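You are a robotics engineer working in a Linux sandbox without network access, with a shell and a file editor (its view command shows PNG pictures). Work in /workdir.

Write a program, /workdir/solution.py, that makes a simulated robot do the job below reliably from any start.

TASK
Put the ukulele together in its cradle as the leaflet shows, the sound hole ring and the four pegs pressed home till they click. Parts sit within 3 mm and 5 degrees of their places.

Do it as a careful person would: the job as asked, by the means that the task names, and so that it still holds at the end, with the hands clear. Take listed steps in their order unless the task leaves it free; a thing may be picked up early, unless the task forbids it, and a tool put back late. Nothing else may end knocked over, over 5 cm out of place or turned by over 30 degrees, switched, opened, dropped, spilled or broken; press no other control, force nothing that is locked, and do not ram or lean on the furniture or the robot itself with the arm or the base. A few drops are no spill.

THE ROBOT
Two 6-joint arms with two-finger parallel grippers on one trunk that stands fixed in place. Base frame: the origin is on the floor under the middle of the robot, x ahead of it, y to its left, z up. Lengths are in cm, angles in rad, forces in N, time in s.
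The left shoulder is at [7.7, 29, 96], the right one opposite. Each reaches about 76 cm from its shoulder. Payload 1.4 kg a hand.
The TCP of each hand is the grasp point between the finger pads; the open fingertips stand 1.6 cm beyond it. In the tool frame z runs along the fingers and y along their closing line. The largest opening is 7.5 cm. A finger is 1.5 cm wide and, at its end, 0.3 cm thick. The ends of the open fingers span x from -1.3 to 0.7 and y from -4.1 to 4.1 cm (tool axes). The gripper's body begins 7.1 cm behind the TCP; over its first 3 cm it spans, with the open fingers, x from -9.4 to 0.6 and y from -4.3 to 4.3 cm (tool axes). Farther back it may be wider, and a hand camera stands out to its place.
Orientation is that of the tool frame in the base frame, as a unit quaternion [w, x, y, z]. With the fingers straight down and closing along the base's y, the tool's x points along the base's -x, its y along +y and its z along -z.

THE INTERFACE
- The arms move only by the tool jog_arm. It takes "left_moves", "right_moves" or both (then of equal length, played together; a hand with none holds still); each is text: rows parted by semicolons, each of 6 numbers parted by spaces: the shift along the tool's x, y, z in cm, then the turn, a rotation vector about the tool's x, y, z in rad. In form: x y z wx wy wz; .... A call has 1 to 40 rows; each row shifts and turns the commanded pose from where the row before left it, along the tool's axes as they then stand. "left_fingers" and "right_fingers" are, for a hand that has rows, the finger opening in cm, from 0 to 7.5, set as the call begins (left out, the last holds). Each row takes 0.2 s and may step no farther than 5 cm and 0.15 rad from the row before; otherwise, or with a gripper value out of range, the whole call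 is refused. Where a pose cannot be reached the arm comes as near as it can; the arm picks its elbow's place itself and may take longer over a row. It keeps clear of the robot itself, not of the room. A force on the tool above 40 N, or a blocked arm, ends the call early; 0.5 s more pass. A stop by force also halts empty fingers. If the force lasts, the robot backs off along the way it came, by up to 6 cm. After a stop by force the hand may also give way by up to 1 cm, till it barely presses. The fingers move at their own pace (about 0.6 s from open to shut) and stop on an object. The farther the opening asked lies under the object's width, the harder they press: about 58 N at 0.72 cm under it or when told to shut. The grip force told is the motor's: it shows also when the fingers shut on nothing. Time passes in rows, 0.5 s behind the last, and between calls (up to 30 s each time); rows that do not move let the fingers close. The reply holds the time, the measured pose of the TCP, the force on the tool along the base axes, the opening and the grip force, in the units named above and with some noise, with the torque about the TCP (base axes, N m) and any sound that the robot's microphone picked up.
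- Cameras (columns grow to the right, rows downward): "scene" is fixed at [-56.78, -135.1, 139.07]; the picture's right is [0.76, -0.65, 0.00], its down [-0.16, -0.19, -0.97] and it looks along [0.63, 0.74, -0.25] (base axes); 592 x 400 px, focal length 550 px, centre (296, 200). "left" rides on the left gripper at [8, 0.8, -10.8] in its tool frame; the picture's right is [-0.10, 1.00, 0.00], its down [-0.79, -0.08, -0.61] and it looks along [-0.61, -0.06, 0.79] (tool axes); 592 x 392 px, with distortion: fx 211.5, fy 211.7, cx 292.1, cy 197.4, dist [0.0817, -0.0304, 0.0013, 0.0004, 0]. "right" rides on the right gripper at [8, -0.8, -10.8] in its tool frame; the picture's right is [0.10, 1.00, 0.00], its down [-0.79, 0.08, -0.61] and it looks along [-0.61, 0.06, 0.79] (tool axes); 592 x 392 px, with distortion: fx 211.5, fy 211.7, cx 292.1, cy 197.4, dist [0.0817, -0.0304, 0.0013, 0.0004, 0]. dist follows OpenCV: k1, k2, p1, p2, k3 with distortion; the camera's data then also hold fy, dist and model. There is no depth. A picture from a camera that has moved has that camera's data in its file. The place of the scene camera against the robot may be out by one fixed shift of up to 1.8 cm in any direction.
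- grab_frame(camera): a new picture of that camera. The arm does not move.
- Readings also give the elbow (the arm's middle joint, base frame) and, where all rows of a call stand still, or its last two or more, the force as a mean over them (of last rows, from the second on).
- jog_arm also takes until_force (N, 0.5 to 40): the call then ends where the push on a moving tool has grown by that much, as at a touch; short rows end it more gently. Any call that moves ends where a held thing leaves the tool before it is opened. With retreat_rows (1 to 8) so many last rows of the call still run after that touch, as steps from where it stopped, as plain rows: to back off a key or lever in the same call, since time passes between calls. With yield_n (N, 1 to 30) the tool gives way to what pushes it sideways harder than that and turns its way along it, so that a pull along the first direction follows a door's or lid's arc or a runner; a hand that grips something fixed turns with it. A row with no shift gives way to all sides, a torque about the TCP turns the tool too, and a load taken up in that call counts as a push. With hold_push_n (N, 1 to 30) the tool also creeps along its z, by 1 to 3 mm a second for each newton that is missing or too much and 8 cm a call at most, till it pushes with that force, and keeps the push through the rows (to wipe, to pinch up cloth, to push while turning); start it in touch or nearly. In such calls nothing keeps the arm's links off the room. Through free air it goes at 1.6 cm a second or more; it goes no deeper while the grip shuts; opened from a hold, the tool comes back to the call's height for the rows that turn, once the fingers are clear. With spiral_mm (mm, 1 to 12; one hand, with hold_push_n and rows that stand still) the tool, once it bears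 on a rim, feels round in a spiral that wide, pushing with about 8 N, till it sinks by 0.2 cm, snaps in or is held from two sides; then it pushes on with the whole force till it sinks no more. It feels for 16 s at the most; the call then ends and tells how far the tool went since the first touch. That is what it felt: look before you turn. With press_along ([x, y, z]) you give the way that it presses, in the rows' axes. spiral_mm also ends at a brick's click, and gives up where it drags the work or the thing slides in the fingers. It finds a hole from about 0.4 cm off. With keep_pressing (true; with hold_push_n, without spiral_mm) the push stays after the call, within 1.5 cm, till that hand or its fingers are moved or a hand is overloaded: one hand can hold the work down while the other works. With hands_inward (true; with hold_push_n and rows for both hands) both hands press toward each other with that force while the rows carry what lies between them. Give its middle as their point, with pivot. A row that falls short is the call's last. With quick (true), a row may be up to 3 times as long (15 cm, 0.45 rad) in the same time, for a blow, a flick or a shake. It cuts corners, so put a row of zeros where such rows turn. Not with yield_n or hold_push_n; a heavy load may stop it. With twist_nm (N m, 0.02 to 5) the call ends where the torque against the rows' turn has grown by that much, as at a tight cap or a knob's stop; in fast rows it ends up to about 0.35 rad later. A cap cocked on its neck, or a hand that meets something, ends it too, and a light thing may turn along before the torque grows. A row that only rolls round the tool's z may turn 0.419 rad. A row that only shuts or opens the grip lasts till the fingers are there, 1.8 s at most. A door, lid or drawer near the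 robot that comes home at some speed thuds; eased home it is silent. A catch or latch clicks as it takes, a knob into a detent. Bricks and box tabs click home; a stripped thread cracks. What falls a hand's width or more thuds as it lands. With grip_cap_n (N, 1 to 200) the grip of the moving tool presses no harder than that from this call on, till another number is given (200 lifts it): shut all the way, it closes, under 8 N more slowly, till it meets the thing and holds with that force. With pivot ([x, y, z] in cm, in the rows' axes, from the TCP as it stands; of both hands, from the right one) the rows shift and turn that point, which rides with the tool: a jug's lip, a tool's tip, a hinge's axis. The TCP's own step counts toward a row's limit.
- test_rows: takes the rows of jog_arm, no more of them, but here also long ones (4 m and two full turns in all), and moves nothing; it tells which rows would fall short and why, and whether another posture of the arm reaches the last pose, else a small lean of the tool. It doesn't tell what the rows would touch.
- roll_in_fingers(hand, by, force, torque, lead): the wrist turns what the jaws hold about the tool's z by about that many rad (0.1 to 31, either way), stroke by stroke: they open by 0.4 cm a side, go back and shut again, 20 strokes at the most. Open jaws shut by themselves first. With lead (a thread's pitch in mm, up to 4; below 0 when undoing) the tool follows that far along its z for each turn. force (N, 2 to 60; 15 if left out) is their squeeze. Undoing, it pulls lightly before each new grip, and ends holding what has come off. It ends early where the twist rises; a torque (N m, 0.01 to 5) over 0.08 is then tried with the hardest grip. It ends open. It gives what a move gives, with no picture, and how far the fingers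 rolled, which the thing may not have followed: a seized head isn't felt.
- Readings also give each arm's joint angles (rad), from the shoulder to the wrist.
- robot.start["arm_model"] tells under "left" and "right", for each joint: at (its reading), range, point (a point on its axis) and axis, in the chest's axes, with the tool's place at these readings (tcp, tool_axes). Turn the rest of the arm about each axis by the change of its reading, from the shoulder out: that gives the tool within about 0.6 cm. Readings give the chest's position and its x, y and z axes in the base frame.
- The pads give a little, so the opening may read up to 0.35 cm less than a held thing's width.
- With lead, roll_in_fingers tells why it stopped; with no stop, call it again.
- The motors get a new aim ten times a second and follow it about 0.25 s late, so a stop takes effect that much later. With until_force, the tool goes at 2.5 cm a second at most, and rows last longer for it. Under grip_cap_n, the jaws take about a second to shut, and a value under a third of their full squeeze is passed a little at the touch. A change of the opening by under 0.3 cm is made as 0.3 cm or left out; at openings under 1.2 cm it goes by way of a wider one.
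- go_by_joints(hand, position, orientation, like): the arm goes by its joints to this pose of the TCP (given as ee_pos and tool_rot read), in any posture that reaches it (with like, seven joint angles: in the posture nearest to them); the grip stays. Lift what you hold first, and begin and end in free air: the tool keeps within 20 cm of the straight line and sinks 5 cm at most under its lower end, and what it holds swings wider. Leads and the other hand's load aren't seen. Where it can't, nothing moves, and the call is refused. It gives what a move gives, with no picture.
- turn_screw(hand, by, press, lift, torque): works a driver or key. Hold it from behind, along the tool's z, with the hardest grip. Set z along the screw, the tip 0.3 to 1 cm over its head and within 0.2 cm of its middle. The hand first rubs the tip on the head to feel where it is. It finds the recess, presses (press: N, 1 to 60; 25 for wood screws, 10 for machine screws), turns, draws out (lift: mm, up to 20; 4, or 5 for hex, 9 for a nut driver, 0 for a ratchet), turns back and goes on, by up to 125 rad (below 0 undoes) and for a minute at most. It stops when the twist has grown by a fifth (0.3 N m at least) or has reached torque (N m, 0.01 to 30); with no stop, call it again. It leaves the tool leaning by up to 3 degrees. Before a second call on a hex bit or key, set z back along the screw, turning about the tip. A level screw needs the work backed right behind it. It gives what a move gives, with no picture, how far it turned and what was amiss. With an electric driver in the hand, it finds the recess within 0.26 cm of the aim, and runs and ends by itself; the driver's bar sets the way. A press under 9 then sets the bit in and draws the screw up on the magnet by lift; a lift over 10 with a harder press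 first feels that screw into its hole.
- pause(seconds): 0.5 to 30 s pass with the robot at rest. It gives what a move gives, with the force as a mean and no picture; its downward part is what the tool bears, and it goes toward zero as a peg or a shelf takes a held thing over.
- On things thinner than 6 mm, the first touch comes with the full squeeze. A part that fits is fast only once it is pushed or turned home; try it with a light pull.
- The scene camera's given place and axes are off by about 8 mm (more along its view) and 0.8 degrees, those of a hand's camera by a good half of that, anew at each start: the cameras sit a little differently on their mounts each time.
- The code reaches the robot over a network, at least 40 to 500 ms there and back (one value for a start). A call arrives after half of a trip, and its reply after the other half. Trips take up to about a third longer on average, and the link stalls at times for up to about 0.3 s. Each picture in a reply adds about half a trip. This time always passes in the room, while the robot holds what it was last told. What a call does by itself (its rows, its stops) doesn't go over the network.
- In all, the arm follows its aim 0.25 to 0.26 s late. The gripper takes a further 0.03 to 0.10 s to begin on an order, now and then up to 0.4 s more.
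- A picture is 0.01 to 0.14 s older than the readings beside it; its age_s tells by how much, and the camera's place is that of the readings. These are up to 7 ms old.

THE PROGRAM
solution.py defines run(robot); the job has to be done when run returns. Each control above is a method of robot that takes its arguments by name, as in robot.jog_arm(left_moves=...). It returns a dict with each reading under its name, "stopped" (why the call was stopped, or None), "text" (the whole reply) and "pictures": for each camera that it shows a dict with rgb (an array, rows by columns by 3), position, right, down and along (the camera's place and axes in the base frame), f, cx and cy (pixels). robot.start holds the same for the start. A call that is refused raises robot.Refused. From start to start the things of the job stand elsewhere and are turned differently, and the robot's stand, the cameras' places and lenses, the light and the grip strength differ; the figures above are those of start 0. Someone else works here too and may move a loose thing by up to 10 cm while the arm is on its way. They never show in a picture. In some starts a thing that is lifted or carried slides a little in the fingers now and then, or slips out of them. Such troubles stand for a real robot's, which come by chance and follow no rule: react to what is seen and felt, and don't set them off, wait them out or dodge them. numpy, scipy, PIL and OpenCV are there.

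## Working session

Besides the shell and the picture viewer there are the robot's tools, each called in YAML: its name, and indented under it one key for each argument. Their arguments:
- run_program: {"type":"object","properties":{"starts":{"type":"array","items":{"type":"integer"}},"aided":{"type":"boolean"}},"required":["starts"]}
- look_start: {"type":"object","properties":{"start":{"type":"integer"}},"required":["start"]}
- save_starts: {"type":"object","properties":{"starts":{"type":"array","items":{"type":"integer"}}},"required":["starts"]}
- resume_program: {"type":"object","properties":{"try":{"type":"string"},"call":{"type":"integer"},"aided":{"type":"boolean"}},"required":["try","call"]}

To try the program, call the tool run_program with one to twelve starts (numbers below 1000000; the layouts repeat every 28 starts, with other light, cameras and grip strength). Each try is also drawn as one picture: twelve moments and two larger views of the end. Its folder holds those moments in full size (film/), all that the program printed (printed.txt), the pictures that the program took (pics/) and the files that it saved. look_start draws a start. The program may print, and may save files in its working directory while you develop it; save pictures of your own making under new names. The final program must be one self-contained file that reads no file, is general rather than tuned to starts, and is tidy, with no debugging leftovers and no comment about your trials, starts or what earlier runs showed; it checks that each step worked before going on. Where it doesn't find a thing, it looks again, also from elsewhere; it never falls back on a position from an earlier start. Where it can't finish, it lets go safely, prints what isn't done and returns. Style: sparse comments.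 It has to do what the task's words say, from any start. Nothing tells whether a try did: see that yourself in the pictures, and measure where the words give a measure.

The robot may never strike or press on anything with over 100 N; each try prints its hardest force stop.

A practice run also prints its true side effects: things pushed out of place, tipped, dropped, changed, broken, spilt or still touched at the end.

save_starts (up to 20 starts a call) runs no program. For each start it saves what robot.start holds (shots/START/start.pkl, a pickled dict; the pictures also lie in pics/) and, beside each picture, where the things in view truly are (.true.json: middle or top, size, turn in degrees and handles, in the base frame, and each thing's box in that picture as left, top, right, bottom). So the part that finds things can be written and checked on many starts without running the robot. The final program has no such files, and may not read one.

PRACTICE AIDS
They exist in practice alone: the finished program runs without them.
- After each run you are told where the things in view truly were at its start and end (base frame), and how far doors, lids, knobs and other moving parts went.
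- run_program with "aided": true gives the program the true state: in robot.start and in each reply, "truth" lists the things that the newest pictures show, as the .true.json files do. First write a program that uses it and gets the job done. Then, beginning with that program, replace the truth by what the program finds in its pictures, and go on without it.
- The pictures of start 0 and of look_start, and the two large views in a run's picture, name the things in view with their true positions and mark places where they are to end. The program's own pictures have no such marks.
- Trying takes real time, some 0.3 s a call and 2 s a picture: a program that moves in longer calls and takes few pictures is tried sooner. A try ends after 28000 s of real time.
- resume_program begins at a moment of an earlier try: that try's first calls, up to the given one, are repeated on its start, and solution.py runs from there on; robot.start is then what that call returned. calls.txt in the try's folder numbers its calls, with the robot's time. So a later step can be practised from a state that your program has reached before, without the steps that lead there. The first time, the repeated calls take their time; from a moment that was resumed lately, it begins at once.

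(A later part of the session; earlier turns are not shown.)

```bash
cd /workdir/dev; cat src/c_vision.py src/e_find.py
```

```text
# ---------------------------------------------------------------- seeing

def tones(rgb):
    r, g, b = np.moveaxis(np.maximum(rgb, 0) + 6, -1, 0)
    return np.stack([np.log(r + g + b), (r - b) / (r + b), (r - g) / (r + g)], -1)


def unlikeness(rgb):
    """For each material, how little each pixel looks like it."""
    rgb = cv2.GaussianBlur(rgb, (0, 0), .6)
    blue = rgb[(tones(rgb)[..., 1] < -.08) & (rgb.sum(2) > 120)]
    gain = COLOURS[FELT] / np.median(blue, 0) if len(blue) > 3000 else 1
    seen, known = tones(rgb * gain).astype(np.float32), tones(.9 * COLOURS).astype(np.float32)
    width = np.float32([.3, .06, .035]) + np.float32([0, .25, .25]) * abs(known)
    width[FELT, 0], width[WOOD, 0], width[BONE, 0] = .5, .45, .2
    return np.array([np.minimum((((seen - k) / w) ** 2).sum(2), 9) for k, w in zip(known, width)])


class Thing:
    """A shape at a pose in the world or, while it rides with a hand, in that hand's tool frame."""

    def __init__(self, name, shape, T=None, riding=False, mute=False):
        self.name, self.shape, self.riding, self.mute = name, shape, riding, mute
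        self.T = np.eye(4) if T is None else T
        self.cov, self.riders = None, []

    def move_to(self, T):
        for rider in self.riders:
            rider.move_to(T @ inv(self.T) @ rider.T)
        self.T = T

    def group(self):
        return [self] + [thing for rider in self.riders for thing in rider.group()]


def hand_things(opening, riding=True):
    fingers = [Thing('finger', FINGERS[s], pose(s * opening / 2 * Y), riding, mute=riding) for s in (-1, 1)]
    return fingers + [Thing('palm', PALM, None, riding, mute=True)]


class View:
    """A picture, with the pose of the tool in the world and of the camera on the tool."""

    def __init__(self, picture, T, mount):
        self.rgb = picture['rgb'].astype(np.float32)
        self.f = np.array([picture['f'], picture.get('fy', picture['f'])])
        self.centre = np.array([picture['cx'], picture['cy']])
        self.dist = picture.get('dist', np.zeros(5))
        self.T, self.mount, self.cov, self.cost = T, mount, None, unlikeness(self.rgb)

    def move_to(self, T):
        self.T = T

    def frame(self, thing):
        """From the thing's axes to the camera's."""
        return inv(self.mount if thing.riding else self.T @ self.mount) @ thing.T

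    def range_of(self, thing):
        """Distance to the nearest point of a thing that is in the picture."""
        p = apply(self.frame(thing), thing.shape.points)
        return norm(p[(p[:, 2] > 1) & self.within(p[:, :2] / np.maximum(p[:, 2:], 1))]).min(initial=999)

    def pixels(self, u):
        k1, k2, p1, p2, k3 = self.dist
        x, y = u[..., 0], u[..., 1]
        r = np.minimum(x * x + y * y, 3.2)
        bent = np.stack([x * k + 2 * p1 * x * y + p2 * (r + 2 * x * x), y * k + p1 * (r + 2 * y * y) + 2 * p2 * x * y], -1)
        return bent * self.f + self.centre

    def within(self, u, margin=3):
        p = self.pixels(u)
        return ((p > margin) & (p < np.array(self.rgb.shape[1::-1]) - 1 - margin)).all(-1)

    def colours(self, u):
        return cv2.remap(self.rgb, self.pixels(u).astype(np.float32), None, cv2.INTER_CUBIC, borderMode=cv2.BORDER_REPLICATE)

    def cast(self, things, u):
        """Depth, thing number, material and expected colour along rays of the camera."""
        rays = np.c_[u, np.ones(len(u))]
        depth, owner = np.full(len(u), np.inf), np.full(len(u), -1)
        material, upward = np.full(len(u), ROOM), np.ones(len(u))
        up = (self.T @ self.mount)[2, :3]
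        for k, thing in enumerate(things):
            F = self.frame(thing)
            d, face = thing.shape.cast(inv(F)[:3, 3], rays @ F[:3, :3])
            hit = d < depth
            depth[hit], owner[hit], material[hit] = d[hit], k, thing.shape.materials[face[hit]]
            upward[hit] = thing.shape.normals[face[hit]] @ F[:3, :3].T @ up
        return depth, owner, material, COLOURS[material] * (.56 + .44 * np.maximum(upward, -.3))[:, None]

    def outline(self, things, spacing=3., only=None, fine=True):
        """Points on the edges that should show, with the step in colour expected across each."""
        found = []
        for k, thing in enumerate(things):
            if thing.mute or (only is not None and thing not in only):
                continue
            F, edges = self.frame(thing), thing.shape.edges
            facing = (edges[:, 2:] * (inv(F)[:3, 3] - edges[:, :1])).sum(2) > 0
            index = np.flatnonzero(np.where(thing.shape.sharp, facing.any(1), facing[:, 0] != facing[:, 1])[:None if fine else thing.shape.bold])
            a, b = apply(F, edges[index, 0]), apply(F, edges[index, 1])
            pieces = np.ceil(norm(b - a) / 2).astype(int)
            e = np.repeat(np.arange(len(a)), pieces)
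            start = (np.arange(len(e)) - np.repeat(np.cumsum(pieces) - pieces, pieces)) / pieces[e]
            p = a[e] + start[:, None] * (b - a)[e]
            q = p + (b - a)[e] / pieces[e, None]
            length = norm(p[:, :2] / np.maximum(p[:, 2:], 1) - q[:, :2] / np.maximum(q[:, 2:], 1)) * self.f[0]
            length *= (np.minimum(p[:, 2], q[:, 2]) > 2) & (norm(p[:, :2] + q[:, :2]) < 1.9 * (p[:, 2] + q[:, 2]))
            total = np.r_[0, np.cumsum(length)]
            at = np.arange(spacing / 2, total[-1], spacing * (2 if norm(thing.shape.high - thing.shape.low) > 60 else 1))
            i = np.searchsorted(total, at) - 1
            share = start[i] + (at - total[i]) / length[i] / pieces[e[i]]
            e = e[i]
            found.append(np.c_[np.full(len(e), k), index[e], share, a[e] + share[:, None] * (b - a)[e], (b - a)[e]])
        found = np.concatenate(found) if found else np.zeros((0, 9))
        found = found[self.within(found[:, 3:5] / found[:, 5:6])]
        owner, point, along = found[:, 0].astype(int), found[:, 3:6], found[:, 6:]
        u = point[:, :2] / point[:, 2:]
        across = unit((along[:, :2] - u * along[:, 2:])[:, ::-1] * (1, -1))
        offset = across * .15 / self.f[0]
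        depth, hit, material, colour = (v.reshape(2, len(u), *v.shape[1:]) for v in self.cast(things, np.r_[u - offset, u + offset]))
        change, ahead = colour[1] - colour[0], point[:, 2] - depth
        keep = (ahead.max(0) < .02 * point[:, 2]) & ((hit == owner) & (ahead > -.04 * point[:, 2])).any(0) & (norm(change) > 24)
        trust = np.where(material[0] == material[1], .4, 1.) * np.where((material == ROOM).any(0), .4, 1.)
        return dict(owner=owner[keep], edge=found[keep, 1].astype(int), share=found[keep, 2], point=point[keep], u=u[keep],
                    across=across[keep], change=change[keep], trust=trust[keep])

    def profiles(self, line, reach):
        """How well the picture shows the expected step, at half pixels across each edge point."""
        s = np.arange(-reach - 1, reach + 1.25, .5)
        u = line['u'][:, None] + s[:, None] * line['across'][:, None] / self.f[0]
        side = line['across'][:, None, ::-1] * (1, -1) * .8 / self.f[0]
        colour = (self.colours(u - side) + self.colours(u) + self.colours(u + side)) / 3
        slope = (colour[:, 4:] - colour[:, :-4]) / 2
        size = norm(line['change'])[:, None]
        alike = np.maximum((slope * line['change'][:, None]).sum(2) / size, 0)
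        return s[2:-2], alike / size * 6 * (alike / (norm(slope) + 1e-6)) ** 2 * self.within(u[:, 2:-2], 1)

    def matches(self, line, reach):
        """Offsets and strengths of the likeliest places of each edge point."""
        s, response = self.profiles(line, reach)
        before, here, after = response[:, :-2], response[:, 1:-1], response[:, 2:]
        peak = (here > before) & (here >= after) & (here > .15)
        place = s[1:-1] + .25 * (before - after) / np.minimum(before - 2 * here + after, -1e-6)
        best = np.argsort(-here * peak, 1)[:, :4]
        strength = np.minimum(np.take_along_axis(here * peak, best, 1), 1.2) ** 1.5
        return np.where(strength > 0, np.take_along_axis(place, best, 1), 0), strength

    def slopes(self, things, line, point, free):
        """Pixels across each edge point for a unit of each free pose's shift and turn."""
        u = point[:, :2] / point[:, 2:]
        g = np.c_[line['across'], -(line['across'] * u).sum(1)] * self.f[0] / point[:, 2:]
        riding = np.array([t.riding for t in things])[line['owner']]
        blocks = []
        for body in free:
            F = inv(self.mount) if body is self else self.frame(body)
            local = g @ F[:3, :3]
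            acts = -1. * ~riding if body is self else np.array([t in body.group() for t in things])[line['owner']]
            blocks.append(np.c_[local, np.cross(apply(inv(F), point), local)] * acts[:, None])
        return np.concatenate(blocks, 1)

    def fit(self, things, free, reaches=(6, 3), only=None, spacing=3.):
        """Moves the free poses (things, and the view itself) till the edges lie on the picture's.

        Returns for each thing the share of its edge points that the picture bears out, and their number.
        """
        prior = [body.T for body in free]
        firmness = np.zeros((6 * len(free), 6 * len(free)))
        for k, body in enumerate(free):
            firmness[6 * k:6 * k + 6, 6 * k:6 * k + 6] = np.linalg.inv(body.cov)
        for reach in reaches:
            line = self.outline(things, spacing * (1.6 if reach > 8 else 1), only, reach < 4)
            if len(line['u']) < 6:
                return {thing: (0., 0) for thing in things}
            place, strength = self.matches(line, reach)
            J = self.slopes(things, line, line['point'], free)
            off = np.concatenate([gap(T, body.T) for T, body in zip(prior, free)])
            d = np.zeros(len(off))
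            for width in np.r_[np.geomspace(reach / 2, max(reach / 8, .7), 6), max(reach / 8, .7)]:
                rest = place - (J @ d)[:, None]
                w = strength * np.exp(-.5 * (rest / width) ** 2)
                w *= line['trust'][:, None] / (w.sum(1, keepdims=True) + .25) / (1 + width ** 2 / 2)
                H = (J.T * w.sum(1)) @ J + firmness
                d = np.linalg.solve(H, J.T @ (w * place).sum(1) - firmness @ off)
            for k, body in enumerate(free):
                body.move_to(body.T @ step(d[6 * k:6 * k + 6]))
        cov = np.linalg.inv(H)
        for k, body in enumerate(free):
            body.cov = cov[6 * k:6 * k + 6, 6 * k:6 * k + 6]
        met = ((abs(place - (J @ d)[:, None]) < 1.2) & (strength > .12)).any(1) * line['trust']
        count = np.bincount(line['owner'], line['trust'], len(things))
        share = np.bincount(line['owner'], met, len(things)) / np.maximum(count, 1e-6)
        return dict(zip(things, zip(share, count)))
# ---------------------------------------------------------------- finding

def rays_of(view, stride):
    height, width = view.rgb.shape[:2]
    pixels = np.stack(np.meshgrid(np.arange(0, width, stride), np.arange(0, height, stride)), -1).astype(float)
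    camera = np.array([[view.f[0], 0, view.centre[0]], [0, view.f[1], view.centre[1]], [0, 0, 1]])
    return cv2.undistortPoints(pixels.reshape(-1, 1, 2), camera, np.array(view.dist, float)).reshape(pixels.shape)


def sampled(view, image, points):
    """The image's values where points in the camera's axes show; zero outside."""
    u = points[..., :2] / np.maximum(points[..., 2:], .1)
    return cv2.remap(image.astype(np.float32), view.pixels(u).astype(np.float32), None, cv2.INTER_LINEAR)


def align_by_colour(view, hand, seed):
    """Brings a view that is far off near enough for the edges to take over."""
    cost, u = view.cost[:, ::8, ::8], rays_of(view, 8).reshape(-1, 2)
    rays = np.c_[u, np.ones(len(u))].astype(np.float32)
    chosen = np.isinf(view.cast(hand, u)[0]) & (unit(rays) @ (view.T @ view.mount)[2, :3] < -.3) & (cost.min(0) < 8).ravel()
    material, rays = cost.argmin(0).ravel()[chosen], rays[chosen]
    on_felt = np.select([material == FELT, np.isin(material, (WOOD, DARK))], [1, -.05], -.4)
    on_body = np.select([material == FELT, material == WOOD], [-1, .6], 0)
    random, cov = np.random.default_rng(seed), view.cov
    for blur in np.geomspace(2, .3, 12):
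        guesses = random.multivariate_normal(np.zeros(6), cov, 500)
        cameras = np.array([view.T @ step(guess) @ view.mount for guess in guesses], np.float32)
        way = np.moveaxis(cameras[:, :3, :3] @ rays.T, 1, 0)
        origin = cameras[:, :3, 3].T[..., None]
        (x, y), top = (origin[:2] + way[:2] * (z - origin[2]) / np.minimum(way[2], -.01) for z in (0, TOP))
        board = np.minimum(16 - abs(x + 6.5), 40 - abs(y + 14))
        body = np.max([r - np.hypot(p[0], p[1] - middle) for p in ((x, y), top) for middle, r in ((4.6, 7.5), (-6.3, 5.8))], 0)
        score = np.clip(board / blur, -1, 1) @ on_felt + np.clip(body / blur, -1, 1) @ on_body
        best = guesses[np.argsort(-score)[:30]]
        view.T, cov = view.T @ step(best.mean(0)), np.cov(best.T) + .15 * cov


def agreement(result, things):
    count = sum(result[t][1] for t in things)
    return sum(result[t][0] * result[t][1] for t in things) / max(count, 1e-6), count


def unexplained(view, things, thin):
    """For each material, how much each pixel speaks for something of it that is not among the things.

    Thin parts are told by their contrast with the surroundings, which holds in the hand's shadow too.
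    """
    u = rays_of(view, 2)
    _, owner, material, _ = view.cast(things, u.reshape(-1, 2))
    full = lambda image: cv2.resize(image.reshape(u.shape[:2]).astype(np.uint8), view.rgb.shape[1::-1], interpolation=cv2.INTER_NEAREST)
    grown = lambda mask, size: cv2.dilate(full(mask), np.ones((size, size), np.uint8)) > 0
    if thin:
        light = np.uint8(np.log(cv2.GaussianBlur(view.rgb.sum(2), (0, 0), .5) + 18) * 38)
        contrast = (light.astype(np.float32) - cv2.medianBlur(light, 19)) / 38
        bare = ~grown(~np.array([t.name in ('board', 'table', 'body') for t in things] + [False])[owner], 4)
        return {BONE: np.clip(10 * contrast - .5, -2, 4) * bare, BLACK: np.clip(-7 * contrast - .5, -2, 4) * bare}
    known = np.full(view.rgb.shape[:2], 6, np.float32)
    for m in np.unique(material):
        known = np.where(grown(material == m, 3), np.minimum(known, view.cost[m]), known)
    return np.clip(known - view.cost, -3, 4) * ~full(np.isin(material, (HAND, ROOM))).astype(bool)


def template(shape, turn):
    """Points and materials of a lying part's upper faces, and points round it."""
    corners = shape.edges[:, 0] @ turn.T
    low, high = corners.min(0), corners.max(0)
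    grid = np.stack(np.meshgrid(*[np.arange(low[k] - 1.25, high[k] + 1.3, .1) for k in (0, 1)]), -1)
    rays = np.c_[grid.reshape(-1, 2), np.full(grid[..., 0].size, -300.)]
    depth, face = shape.cast(300 * turn[2], rays @ turn)
    inside = np.isfinite(depth)
    away = cv2.distanceTransform((~inside).reshape(grid.shape[:2]).astype(np.uint8), cv2.DIST_L2, 3).ravel()
    random = np.random.default_rng(0)
    top, around = (random.choice(np.flatnonzero(m), n) for m, n in ((inside, 110), ((away > 7) & (away < 11), 50)))
    materials = shape.materials[face[top]]
    return (np.c_[rays[top, :2], 300 * (1 - depth[top]) - low[2]], materials,
            np.c_[rays[around, :2], np.full(50, (high[2] - low[2]) / 2)], np.bincount(materials).argmax(), -low[2])


def candidates(view, evidence, shape, turn, floor, count):
    """The likeliest poses of a part that lies at some height, turned any way about the vertical."""
    cell, pad = .2, 160
    top, materials, around, main, rise = template(shape, turn)
    plan = np.stack(np.meshgrid(np.arange(-34, 18, cell), np.arange(-64, 42, cell), indexing='ij'), -1)
    to_camera, maps = inv(view.T @ view.mount), {}
    keys = [(m, z, 1) for m, z in zip(materials, np.round(2 * top[:, 2] - .4) / 2)] + [(main, z, -1) for z in around[:, 2]]
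    for m, z, sign in set(keys):
        seen = sampled(view, evidence[m], apply(to_camera, np.dstack([plan, np.full(plan.shape[:2], floor + z)])))
        maps[m, z, sign] = np.pad(seen / len(top) if sign > 0 else -.7 * np.maximum(seen, 0) / len(around), pad)
    size = norm(shape.high - shape.low)
    yaws, stride = np.arange(0, 360, 3 if size > 15 else 10) * DEG, 2 if size > 5 else 1
    score = np.zeros((len(yaws), *plan[::stride, ::stride].shape[:2]), np.float32)
    for total, yaw in zip(score, yaws):
        for key, (i, j) in zip(keys, np.round(np.r_[top, around] @ rot(yaw * Z)[:2].T / cell).astype(int) + pad):
            total += maps[key][i:i + plan.shape[0]:stride, j:j + plan.shape[1]:stride]
    for _ in range(count):
        k, i, j = np.unravel_index(score.argmax(), score.shape)
        if score[k, i, j] < .3:
            return
        yield pose((*plan[stride * i, stride * j], floor + rise), rot(yaws[k] * Z) @ turn)
        score[np.cos(yaws - yaws[k]) > 0, max(i - 5, 0):i + 6, max(j - 5, 0):j + 6] = 0


def presence(view, things, part):
    """About 1 if the picture has the colours of the part and 0 if those behind it; and the share of it in view."""
    corners = apply(view.frame(part), part.shape.edges[:, 0])
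    u = np.clip(corners[:, :2] / np.maximum(corners[:, 2:], 1), -1.8, 1.8)
    grid = np.stack(np.meshgrid(*np.linspace(u.min(0) - .035, u.max(0) + .035, 80).T), -1)
    u, inside = grid.reshape(-1, 2), view.within(grid, 1).ravel()
    front, covered, _, colour = view.cast([part], u)
    back, _, material, behind = view.cast([t for t in things if t is not part], u)
    shown, seen = inside & (front < back + .05) & (covered == 0), view.colours(grid).reshape(-1, 3)
    around = inside & (covered < 0) & ~np.isin(material, (HAND, ROOM, DARK))
    if shown.sum() < 5 or around.sum() < 20:
        return 0., 0.
    gain = np.median((seen[around] + 5) / (behind[around] + 5), 0)
    gain = np.sqrt(gain * gain.mean())
    wanted, found = (np.log((c + 25) / (behind[shown] + 25)) for c in (colour[shown], seen[shown] / gain))
    return (wanted * found).sum() / ((wanted ** 2).sum() + .01), shown.sum() / (covered == 0).sum()
```

```bash
cd /workdir/dev; cat src/f_parts.py src/g_space.py
```

```text
# ---------------------------------------------------------------- the kit

PADS = np.array([0, 0, 1.2])
HALF_TURNS = [pose(turn=rot(np.pi * axis)) for axis in (0 * Z, Z, X, Y)]
RESTING = {kind: [rot(angle * DEG * X) for angle in dict(neck=[5], nut=[0, 90], saddle=[0, 90]).get(kind, [0])] for kind in SHAPES}
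HOLDERS = dict(neck=[pose((-16.5, -17.95, NECK_DEPTH))], fretboard=[pose((-18, 19.41, .8))], nut=[pose((-3.5, 20.5, .75))],
               saddle=[pose((4, 20.5, .75))], peg=[pose((x, -44.4, 1.6), rot(np.pi / 2 * Z)) for x in PEG_RESTS])
SYMMETRIES = dict(ring=[pose(turn=rot(a * DEG * Z)) for a in range(0, 360, 15)], peg=HALF_TURNS[::2], nut=HALF_TURNS[:2], saddle=HALF_TURNS[:2])


class Part(Thing):
    def __init__(self, kind):
        super().__init__(kind, SHAPES[kind])
        self.found, self.flat, self.seat, self.not_at = False, False, None, []
        self.middle = (self.shape.low + self.shape.high) / 2

    def doubt(self, shift, turn, upright=True):
        """Covariance of the pose from deviations about the part's middle, in the axes it is given in or its own."""
        R = self.T[:3, :3].T if upright else np.eye(3)
        A = np.block([[R, np.cross(np.eye(3), self.middle) @ R], [np.zeros((3, 3)), R]])
        return A @ spread(shift, turn) @ A.T

    def loosen(self, shift, turn):
        """Allows for a move; a part that lies flat can only slide."""
        freedom = .08 if self.flat else 1
        self.cov = self.cov + self.doubt((shift, shift, shift * freedom), (turn * freedom, turn * freedom, turn))

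    def expect(self, watched):
        """Allows for what the part may have done since the last picture."""
        if self.riding:
            A = np.block([[self.T[:3, :3].T, self.T[:3, :3].T @ np.cross(np.eye(3), PADS - self.T[:3, 3])], [np.zeros((3, 3)), self.T[:3, :3].T]])
            self.cov = self.cov + A @ spread((.1, .03, .1), (.7, 4, .7)) @ A.T
        elif self.seat:
            yaw = np.clip(gap(self.seat.T, self.T)[5], -2.5 * DEG, 2.5 * DEG)
            self.move_to(self.seat.T @ pose(turn=rot(yaw * Z)))
            self.cov = spread((.04, .08, .03), (.15, .6, 2 if watched else .4))
        else:
            self.loosen(*((.1, 1.) if watched else (.02, .2)))

    def floor(self):
        """The height of the board, the table or the body, if all of the part is over one of them."""
        x, y, _ = apply(self.T, self.shape.points).T
        if (abs(x) < 8).all() and (abs(y) < 12).all():
            return TOP
        over = (abs(x + 6.5) < 16) & (abs(y + 14) < 40)
        return 0 if over.all() else None if over.any() else TABLE_Z

    def kept_out(self):
        x, y, _ = apply(self.T, self.middle)
        return any(x0 < x < x1 and y0 < y < y1 for x0, x1, y0, y1, _ in KEEP_OUT)


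class Seat:
    """Where a part belongs on its carrier. It goes in along `way` and engages `entry` cm before it is home;
    it may be let go `short` of that. `probes` are the points of the part that have to meet."""

    def __init__(self, kind, carrier, T, entry, short, probes, way=-Z):
        self.kind, self.carrier, self.local, self.entry, self.short = kind, carrier, T, entry, short
        self.probes, self.local_way, self.clicked = np.array(probes, float), way, False

    @property
    def T(self):
        return self.carrier.T @ self.local

    @property
    def way(self):
        return self.T[:3, :3] @ self.local_way


def seats_of(body, neck, bridge):
    """In the leaflet's order."""
    seats = [Seat('neck', body, pose((0, -12, TOP)), NECK_DEPTH, .3, [(0, 0, -NECK_DEPTH), (0, 1.5, -NECK_DEPTH)]),
             Seat('fretboard', neck, pose(), .52, .28, [(0, y, 0) for y in NECK_PINS]),
             Seat('nut', neck, pose((0, np.mean(GROOVE), -.32)), .84, .25, [(-1.8, 0, 0), (1.8, 0, 0)]),
             Seat('ring', body, pose((0, SOUND_HOLE_Y, TOP)), .78, .6, [(0, 0, -.78)]),
             Seat('bridge', body, pose((0, BRIDGE_PIN[1], TOP)), .52, .28, [(-BRIDGE_PIN[0], 0, 0), (BRIDGE_PIN[0], 0, 0)]),
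             Seat('saddle', bridge, pose((0, -.51, .3)), .5, .28, [(-2.2, 0, 0), (2.2, 0, 0)])]
    for k in (0, 2, 1, 3):
        T = pose((0, PEG_HOLES[k], PEG_HOLE_Z)) @ HALF_TURNS[k % 2] @ pose((4.38 - HEAD_HALF) * X)
        seats.append(Seat('peg', neck, T, 4.38, .9, [(0, 0, 0)], X))
    return seats


class Grasps:
    """Poses of the tool in a part's axes, with the part's width between the pads, a cost,
    the part's axis that points up, and whether the grasp serves to fit the part."""

    def __init__(self, kind):
        self.rows = []
        getattr(self, kind)()
        self.T, self.width, self.cost, self.up, self.final = map(np.array, zip(*self.rows))

    def add(self, centre, closing, width, height, bite, cost=0., tilts=(0,), tilt_cost=0., up=Z, final=True, watch=None):
        """Grasps across a section of the part; the fingers end `bite` below its top, lean about
        their closing line and may be tilted about the part's length."""
        pad = np.array([(x, 0, z) for z in np.linspace(-1, 1.5, 26) for x in np.linspace(-.6 - .86 * (1.5 - z), .6, 15)])
        for y, tilt, lean in itertools.product((closing, -closing), sorted({s * t for t in tilts for s in (-1, 1)}), np.arange(-60, 61, 7.5)):
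            B = np.array([np.cross(up, y), y, -up]).T @ rot(tilt * DEG * X)
            c, s, turned = np.cos(tilt * DEG), abs(np.sin(tilt * DEG)), pad @ rot(lean * DEG * Y).T
            depth = turned[:, 2] - turned[:, 2].max() + bite
            shift = (-turned[(depth > 0) & (depth < height), 0].mean(), 0, (width * s - height * c) / 2 + bite - turned[:, 2].max())
            T = pose(centre + B @ shift, B @ rot(lean * DEG * Y))
            unseen = watch is not None and T[:3, 0] @ watch < 0
            self.rows.append((T, width * c + height * s, cost + tilt_cost * abs(tilt) + (lean / 55) ** 2 + 1.2 * unseen, up, final))

    def neck(self):
        for y in (-2, -3, -4.5, -6, -9, -12):
            self.add((0, y, -.35), X, 4.4 + .044 * y, .7, 1.2, .25 * abs(y + 2), (0, 7, 14, 21, 28, 35), .06, watch=Y)

    def fretboard(self):
        for y in (-2.5, -5, -7.5, -10, -12.5):
            self.add((0, y, .26), X, 4.38 + .046 * y, .52, .48, .1 * abs(y + 7.5), (0, 7), .08)

    def strip(self, length, thickness, bite):
        self.add((0, 0, .55), Y, thickness, 1.1, bite)
        self.add((0, 0, .55), X, length, 1.1, .6, 1.)
        for up in (Y, -Y):
            self.add((0, 0, .55), X, length, thickness, thickness - .02, 1., up=up, final=False)

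    def nut(self):
        self.strip(3.6, .51, .45)

    def saddle(self):
        self.strip(4.4, .3, .55)

    def ring(self):
        for a in range(0, 180, 15):
            self.add((0, 0, .16), rot(a * DEG * Z)[0], 5.6, .32, .6)

    def bridge(self):
        self.add((0, 0, .4), Y, 2.18, .8, .62)
        self.add((0, 0, .4), X, 6.8, .8, .62, 2.)
        for x in (-1.6, 1.6):
            self.add((x, 0, .4), Y, 2.18, .8, .62, .6)

    def peg(self):
        self.add((-6.3, 0, 0), Y, 1.9, .64, .62)
        self.add((-3.1, 0, 0), Y, .65, .65, .62, .5, (0, 12, 24, 36), .02, final=False)


GRASPS = {kind: Grasps(kind) for kind in SHAPES if kind != 'body'}
# ---------------------------------------------------------------- room to move

CELL, CORNER, GRID = .1, np.array([-45, -80]), (750, 1350)
MARGINS = (.1, .2, .4, .8)
# The leaflet, and the leads that lie on either side of the board: x, y and height.
KEEP_OUT = ((15.5, 19, -34, 9, 4), (19, 30, -34, 9, 25), (-1.2, 30, 29.7, 55, .4), (-1.2, 30, -80, -57.6, .4))


def cells(points):
    i, j = np.moveaxis(((points[..., :2] - CORNER) / CELL).astype(int), -1, 0)
    return np.clip(i, 0, GRID[0] - 1), np.clip(j, 0, GRID[1] - 1)


def stamp(heights, shape, T):
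    corners = apply(T, shape.points)
    (i0, i1), (j0, j1) = cells(np.array([corners.min(0) - .3, corners.max(0) + .5]))
    plan = np.stack(np.meshgrid(np.arange(i0, i1), np.arange(j0, j1), indexing='ij'), -1)
    eye = corners.mean(0) + 300 * Z
    rays = np.c_[(plan.reshape(-1, 2) + .5) * CELL + CORNER - eye[:2], np.full(plan.size // 2, -300.)]
    depth = shape.cast(apply(inv(T), eye), rays @ T[:3, :3])[0].reshape(plan.shape[:2])
    heights[i0:i1, j0:j1] = np.maximum(heights[i0:i1, j0:j1], eye[2] - 300 * depth)


def fixed_heights():
    heights = np.full(GRID, TABLE_Z, np.float32)
    for x0, x1, y0, y1, z in ((-22.5, 9.5, -54, 26, 0), *KEEP_OUT):
        (i0, i1), (j0, j1) = cells(np.array([(x0, y0), (x1, y1)]))
        heights[i0:i1 + 1, j0:j1 + 1] = z
    for name, shape in [*FIXTURES.items(), ('body', SHAPES['body'])]:
        if name not in ('table', 'board'):
            stamp(heights, shape, np.eye(4))
    return heights


def hand_points():
    """Points on the fingertips and on the rest of the hand; the fourth number is the side that they open to."""
    def finger(levels):
        for z, side in itertools.product(levels, (-1, 1)):
            back, thick = (np.interp(z, (-5.5, -1.13, 1.49), values) for values in ((-6.25, -2.84, -.58), (2.56, .73, .26)))
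            yield from ((x, side * y, z, side) for x in np.linspace(back, .62, 3 if z > -2 else 4) for y in (0, thick))

    carriers = [(x, side * 3.3, z, side) for x in (-9, -6, -3, .9) for z in (-6, -9) for side in (-1, 1)]
    palm = [(x, y, z, 0) for x in (-9.4, -4, .9) for y in (-4.7, -1.6, 1.6, 4.7) for z in (-7, -10)]
    camera = [(x, y, z, 0) for x, z in ((4, -11), (7, -10), (9, -9.8), (10.4, -11.4), (10, -13)) for y in (-2, 0, 2)]
    return np.array(list(finger((1.49, .9, .1)))), np.array([*finger((-1.13, -2.5, -4, -5.5)), *carriers, *palm, *camera])


FIXED_HEIGHTS = fixed_heights()
TIPS, HULL = hand_points()


class Space:
    """The heights of all that is in the way, widened by several margins."""

    def __init__(self, placed):
        self.heights = FIXED_HEIGHTS.copy()
        for shape, T in placed:
            stamp(self.heights, shape, T)
        widened = lambda r: cv2.dilate(self.heights, np.ones((2 * round(r / CELL) + 1,) * 2, np.uint8))
        self.fine = [widened(r) - .04 for r in MARGINS]
        self.coarse = [widened(3 * r) + 1.5 * r for r in MARGINS]

    @staticmethod
    def clear(maps, points):
        """How many of the margins each set of points keeps."""
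        where = cells(points)
        return sum((points[..., 2] > m[where]).all(-1) for m in maps)

    def room(self, arm, T, opening, load=np.zeros((0, 3))):
        place = lambda p: p @ np.swapaxes(T[:, :3, :3], 1, 2) + T[:, None, :3, 3]
        opened = lambda p: place(p[:, :3] + np.multiply.outer(opening * np.ones(len(T)) / 2, np.outer(p[:, 3], Y)))
        wrist = place(-TOOL[None])
        ahead = unit((wrist - shoulder(arm.side) - arm.errors[:3]) * (1, 1, 0))
        ahead = unit(np.cross(np.cross(T[:, None, :3, 2], ahead), T[:, None, :3, 2]))
        motors = [wrist + reach * ahead + 4 * d for reach in (0, 6) for d in (-Z, X, -X, Y, -Y)]
        return np.minimum(self.clear(self.fine, np.concatenate([opened(TIPS), place(load)], 1)),
                          self.clear(self.coarse, np.concatenate([opened(HULL), *motors], 1)))


# ---------------------------------------------------------------- planning

GAP, HOVER = .6, 5.5
CRAMPED = np.array([np.inf, 2.2, 1, .3, 0])
Route = collections.namedtuple('Route', 'cost arm grasp target')


def opening_for(width, gap=GAP):
    return np.minimum(width + 2 * gap, 7.5)


def strain(arm, poses, checks=()):
    """Cost of holding each of many stacks of tool poses; infinite out of reach or in collision."""
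    slack = np.min([leeway(arm.joints(T)) for T in poses], 0)
    cost = np.where(slack > .02, 14 * np.maximum(.35 - slack, 0) ** 2, np.inf)
    for space, T, opening in checks:
        able = np.isfinite(cost)
        cost[able] += CRAMPED[space.room(arm, T[able], np.broadcast_to(opening, cost.shape)[able])] / len(checks)
    return cost


def strain_lying(arm, grasps, chosen, T, space=None):
    """Cost of the chosen grasps on a part that lies at T (one pose or many)."""
    tool = T[..., None, :, :] @ grasps.T[chosen]
    checks = [(space, backed(tool, d), opening_for(grasps.width[chosen])) for d in ((0, 1.2) if space else ())]
    return strain(arm, [tool, backed(tool, HOVER), moved(tool, 2.5 * Z)], checks)


def strain_seated(arm, seat, space):
    """For each grasp, the least cost of fitting the part with it, and the part's turn in the seat for that."""
    grasps, turns = GRASPS[seat.kind], np.array(SYMMETRIES.get(seat.kind, [np.eye(4)]))
    tool = (seat.T @ turns)[:, None] @ grasps.T
    ends = [moved(tool, -d * seat.way) for d in (seat.short, seat.entry + 1)]
    opening = opening_for(grasps.width, .35)
    cost = strain(arm, [tool, ends[1], backed(ends[0], 3)], [(space, T, opening) for T in ends])
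    cost[:, ~grasps.final] = np.inf
    return cost.min(0), turns[cost.argmin(0)]


def free_spots(part, space):
    """Poses in which the part can be put down on the board, and what it costs that they are cramped."""
    turn = RESTING[part.name][0]
    points = (part.shape.points - part.middle) @ turn.T
    height = -points[:, 2].min()
    spots = np.array([pose((x, y, height), rot(a * DEG * Z) @ turn) @ pose(-part.middle)
                      for x in np.arange(-20, -4, 3) for y in np.arange(-40, 23, 3) for a in range(0, 360, 30)])
    points = part.shape.points[::1 + len(points) // 150] @ np.swapaxes(spots[:, :3, :3], 1, 2) + spots[:, None, :3, 3]
    on_board = (abs(points[..., :2] - (-6.5, -14)) < (15, 39)).all((1, 2))
    room = space.clear(space.coarse, points + 1.25 * Z) * (space.clear(space.fine, points + .1 * Z) == 4) * on_board
    return spots[room > 0], CRAMPED[room[room > 0]] / 2


def plan(arms, part, seat, now, then, avoid):
    """The best next move of a part: into its seat, or to a spot on the board from which that is easier.

    `now` is the space for this move, `then` the one in which the part will be fitted.
    """
    grasps = GRASPS[part.name]
    upright = np.flatnonzero(grasps.up @ part.T[2, :3] > .6)
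    take, fit, routes = {}, {}, [Route(np.inf, None, None, None)]
    for arm in arms:
        take[arm] = np.full(len(grasps.T), np.inf)
        take[arm][upright] = (grasps.cost + avoid(arm))[upright] + strain_lying(arm, grasps, upright, part.T, now)
        fit[arm], turns = strain_seated(arm, seat, then)
        direct = take[arm] + fit[arm]
        if then is not now:
            direct[upright] += strain_lying(arm, grasps, upright, part.T, then) - strain_lying(arm, grasps, upright, part.T, now).clip(0, 99)
        k = direct.argmin()
        routes.append(Route(direct[k], arm, k, (seat, turns[k])))
        fit[arm] = fit[arm] + grasps.cost + np.where(grasps.up[:, 2] > .6, 0, np.inf)
    best = min(routes, key=lambda route: route.cost)
    if best.cost < 3.5:
        return best

    def leg(costs, spots, space=None):
        table = np.full((len(spots), len(arms), len(grasps.T)), np.inf)
        for k, arm in enumerate(arms):
            chosen = np.argsort(costs[arm])[:60]
            table[:, k, chosen] = costs[arm][chosen] + strain_lying(arm, grasps, chosen, spots, space)
        return table.reshape(len(spots), len(arms) * len(grasps.T))

    spots, extra = free_spots(part, then)
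    extra = extra + 2.5 + .004 * norm(apply(part.T, part.middle) - spots[:, :3, :3] @ part.middle - spots[:, :3, 3])
    first = np.argsort(extra + leg(take, spots).min(1) + leg(fit, spots).min(1))[:80]
    put, total = leg(take, spots[first], now), extra[first] + leg(fit, spots[first], then).min(1)
    for spot, costs, rest in zip(spots[first], put, total):
        k, grasp = divmod(costs.argmin(), len(grasps.T))
        routes.append(Route(costs.min() + rest, arms[k], grasp, spot))
    return min(routes, key=lambda route: route.cost)
```

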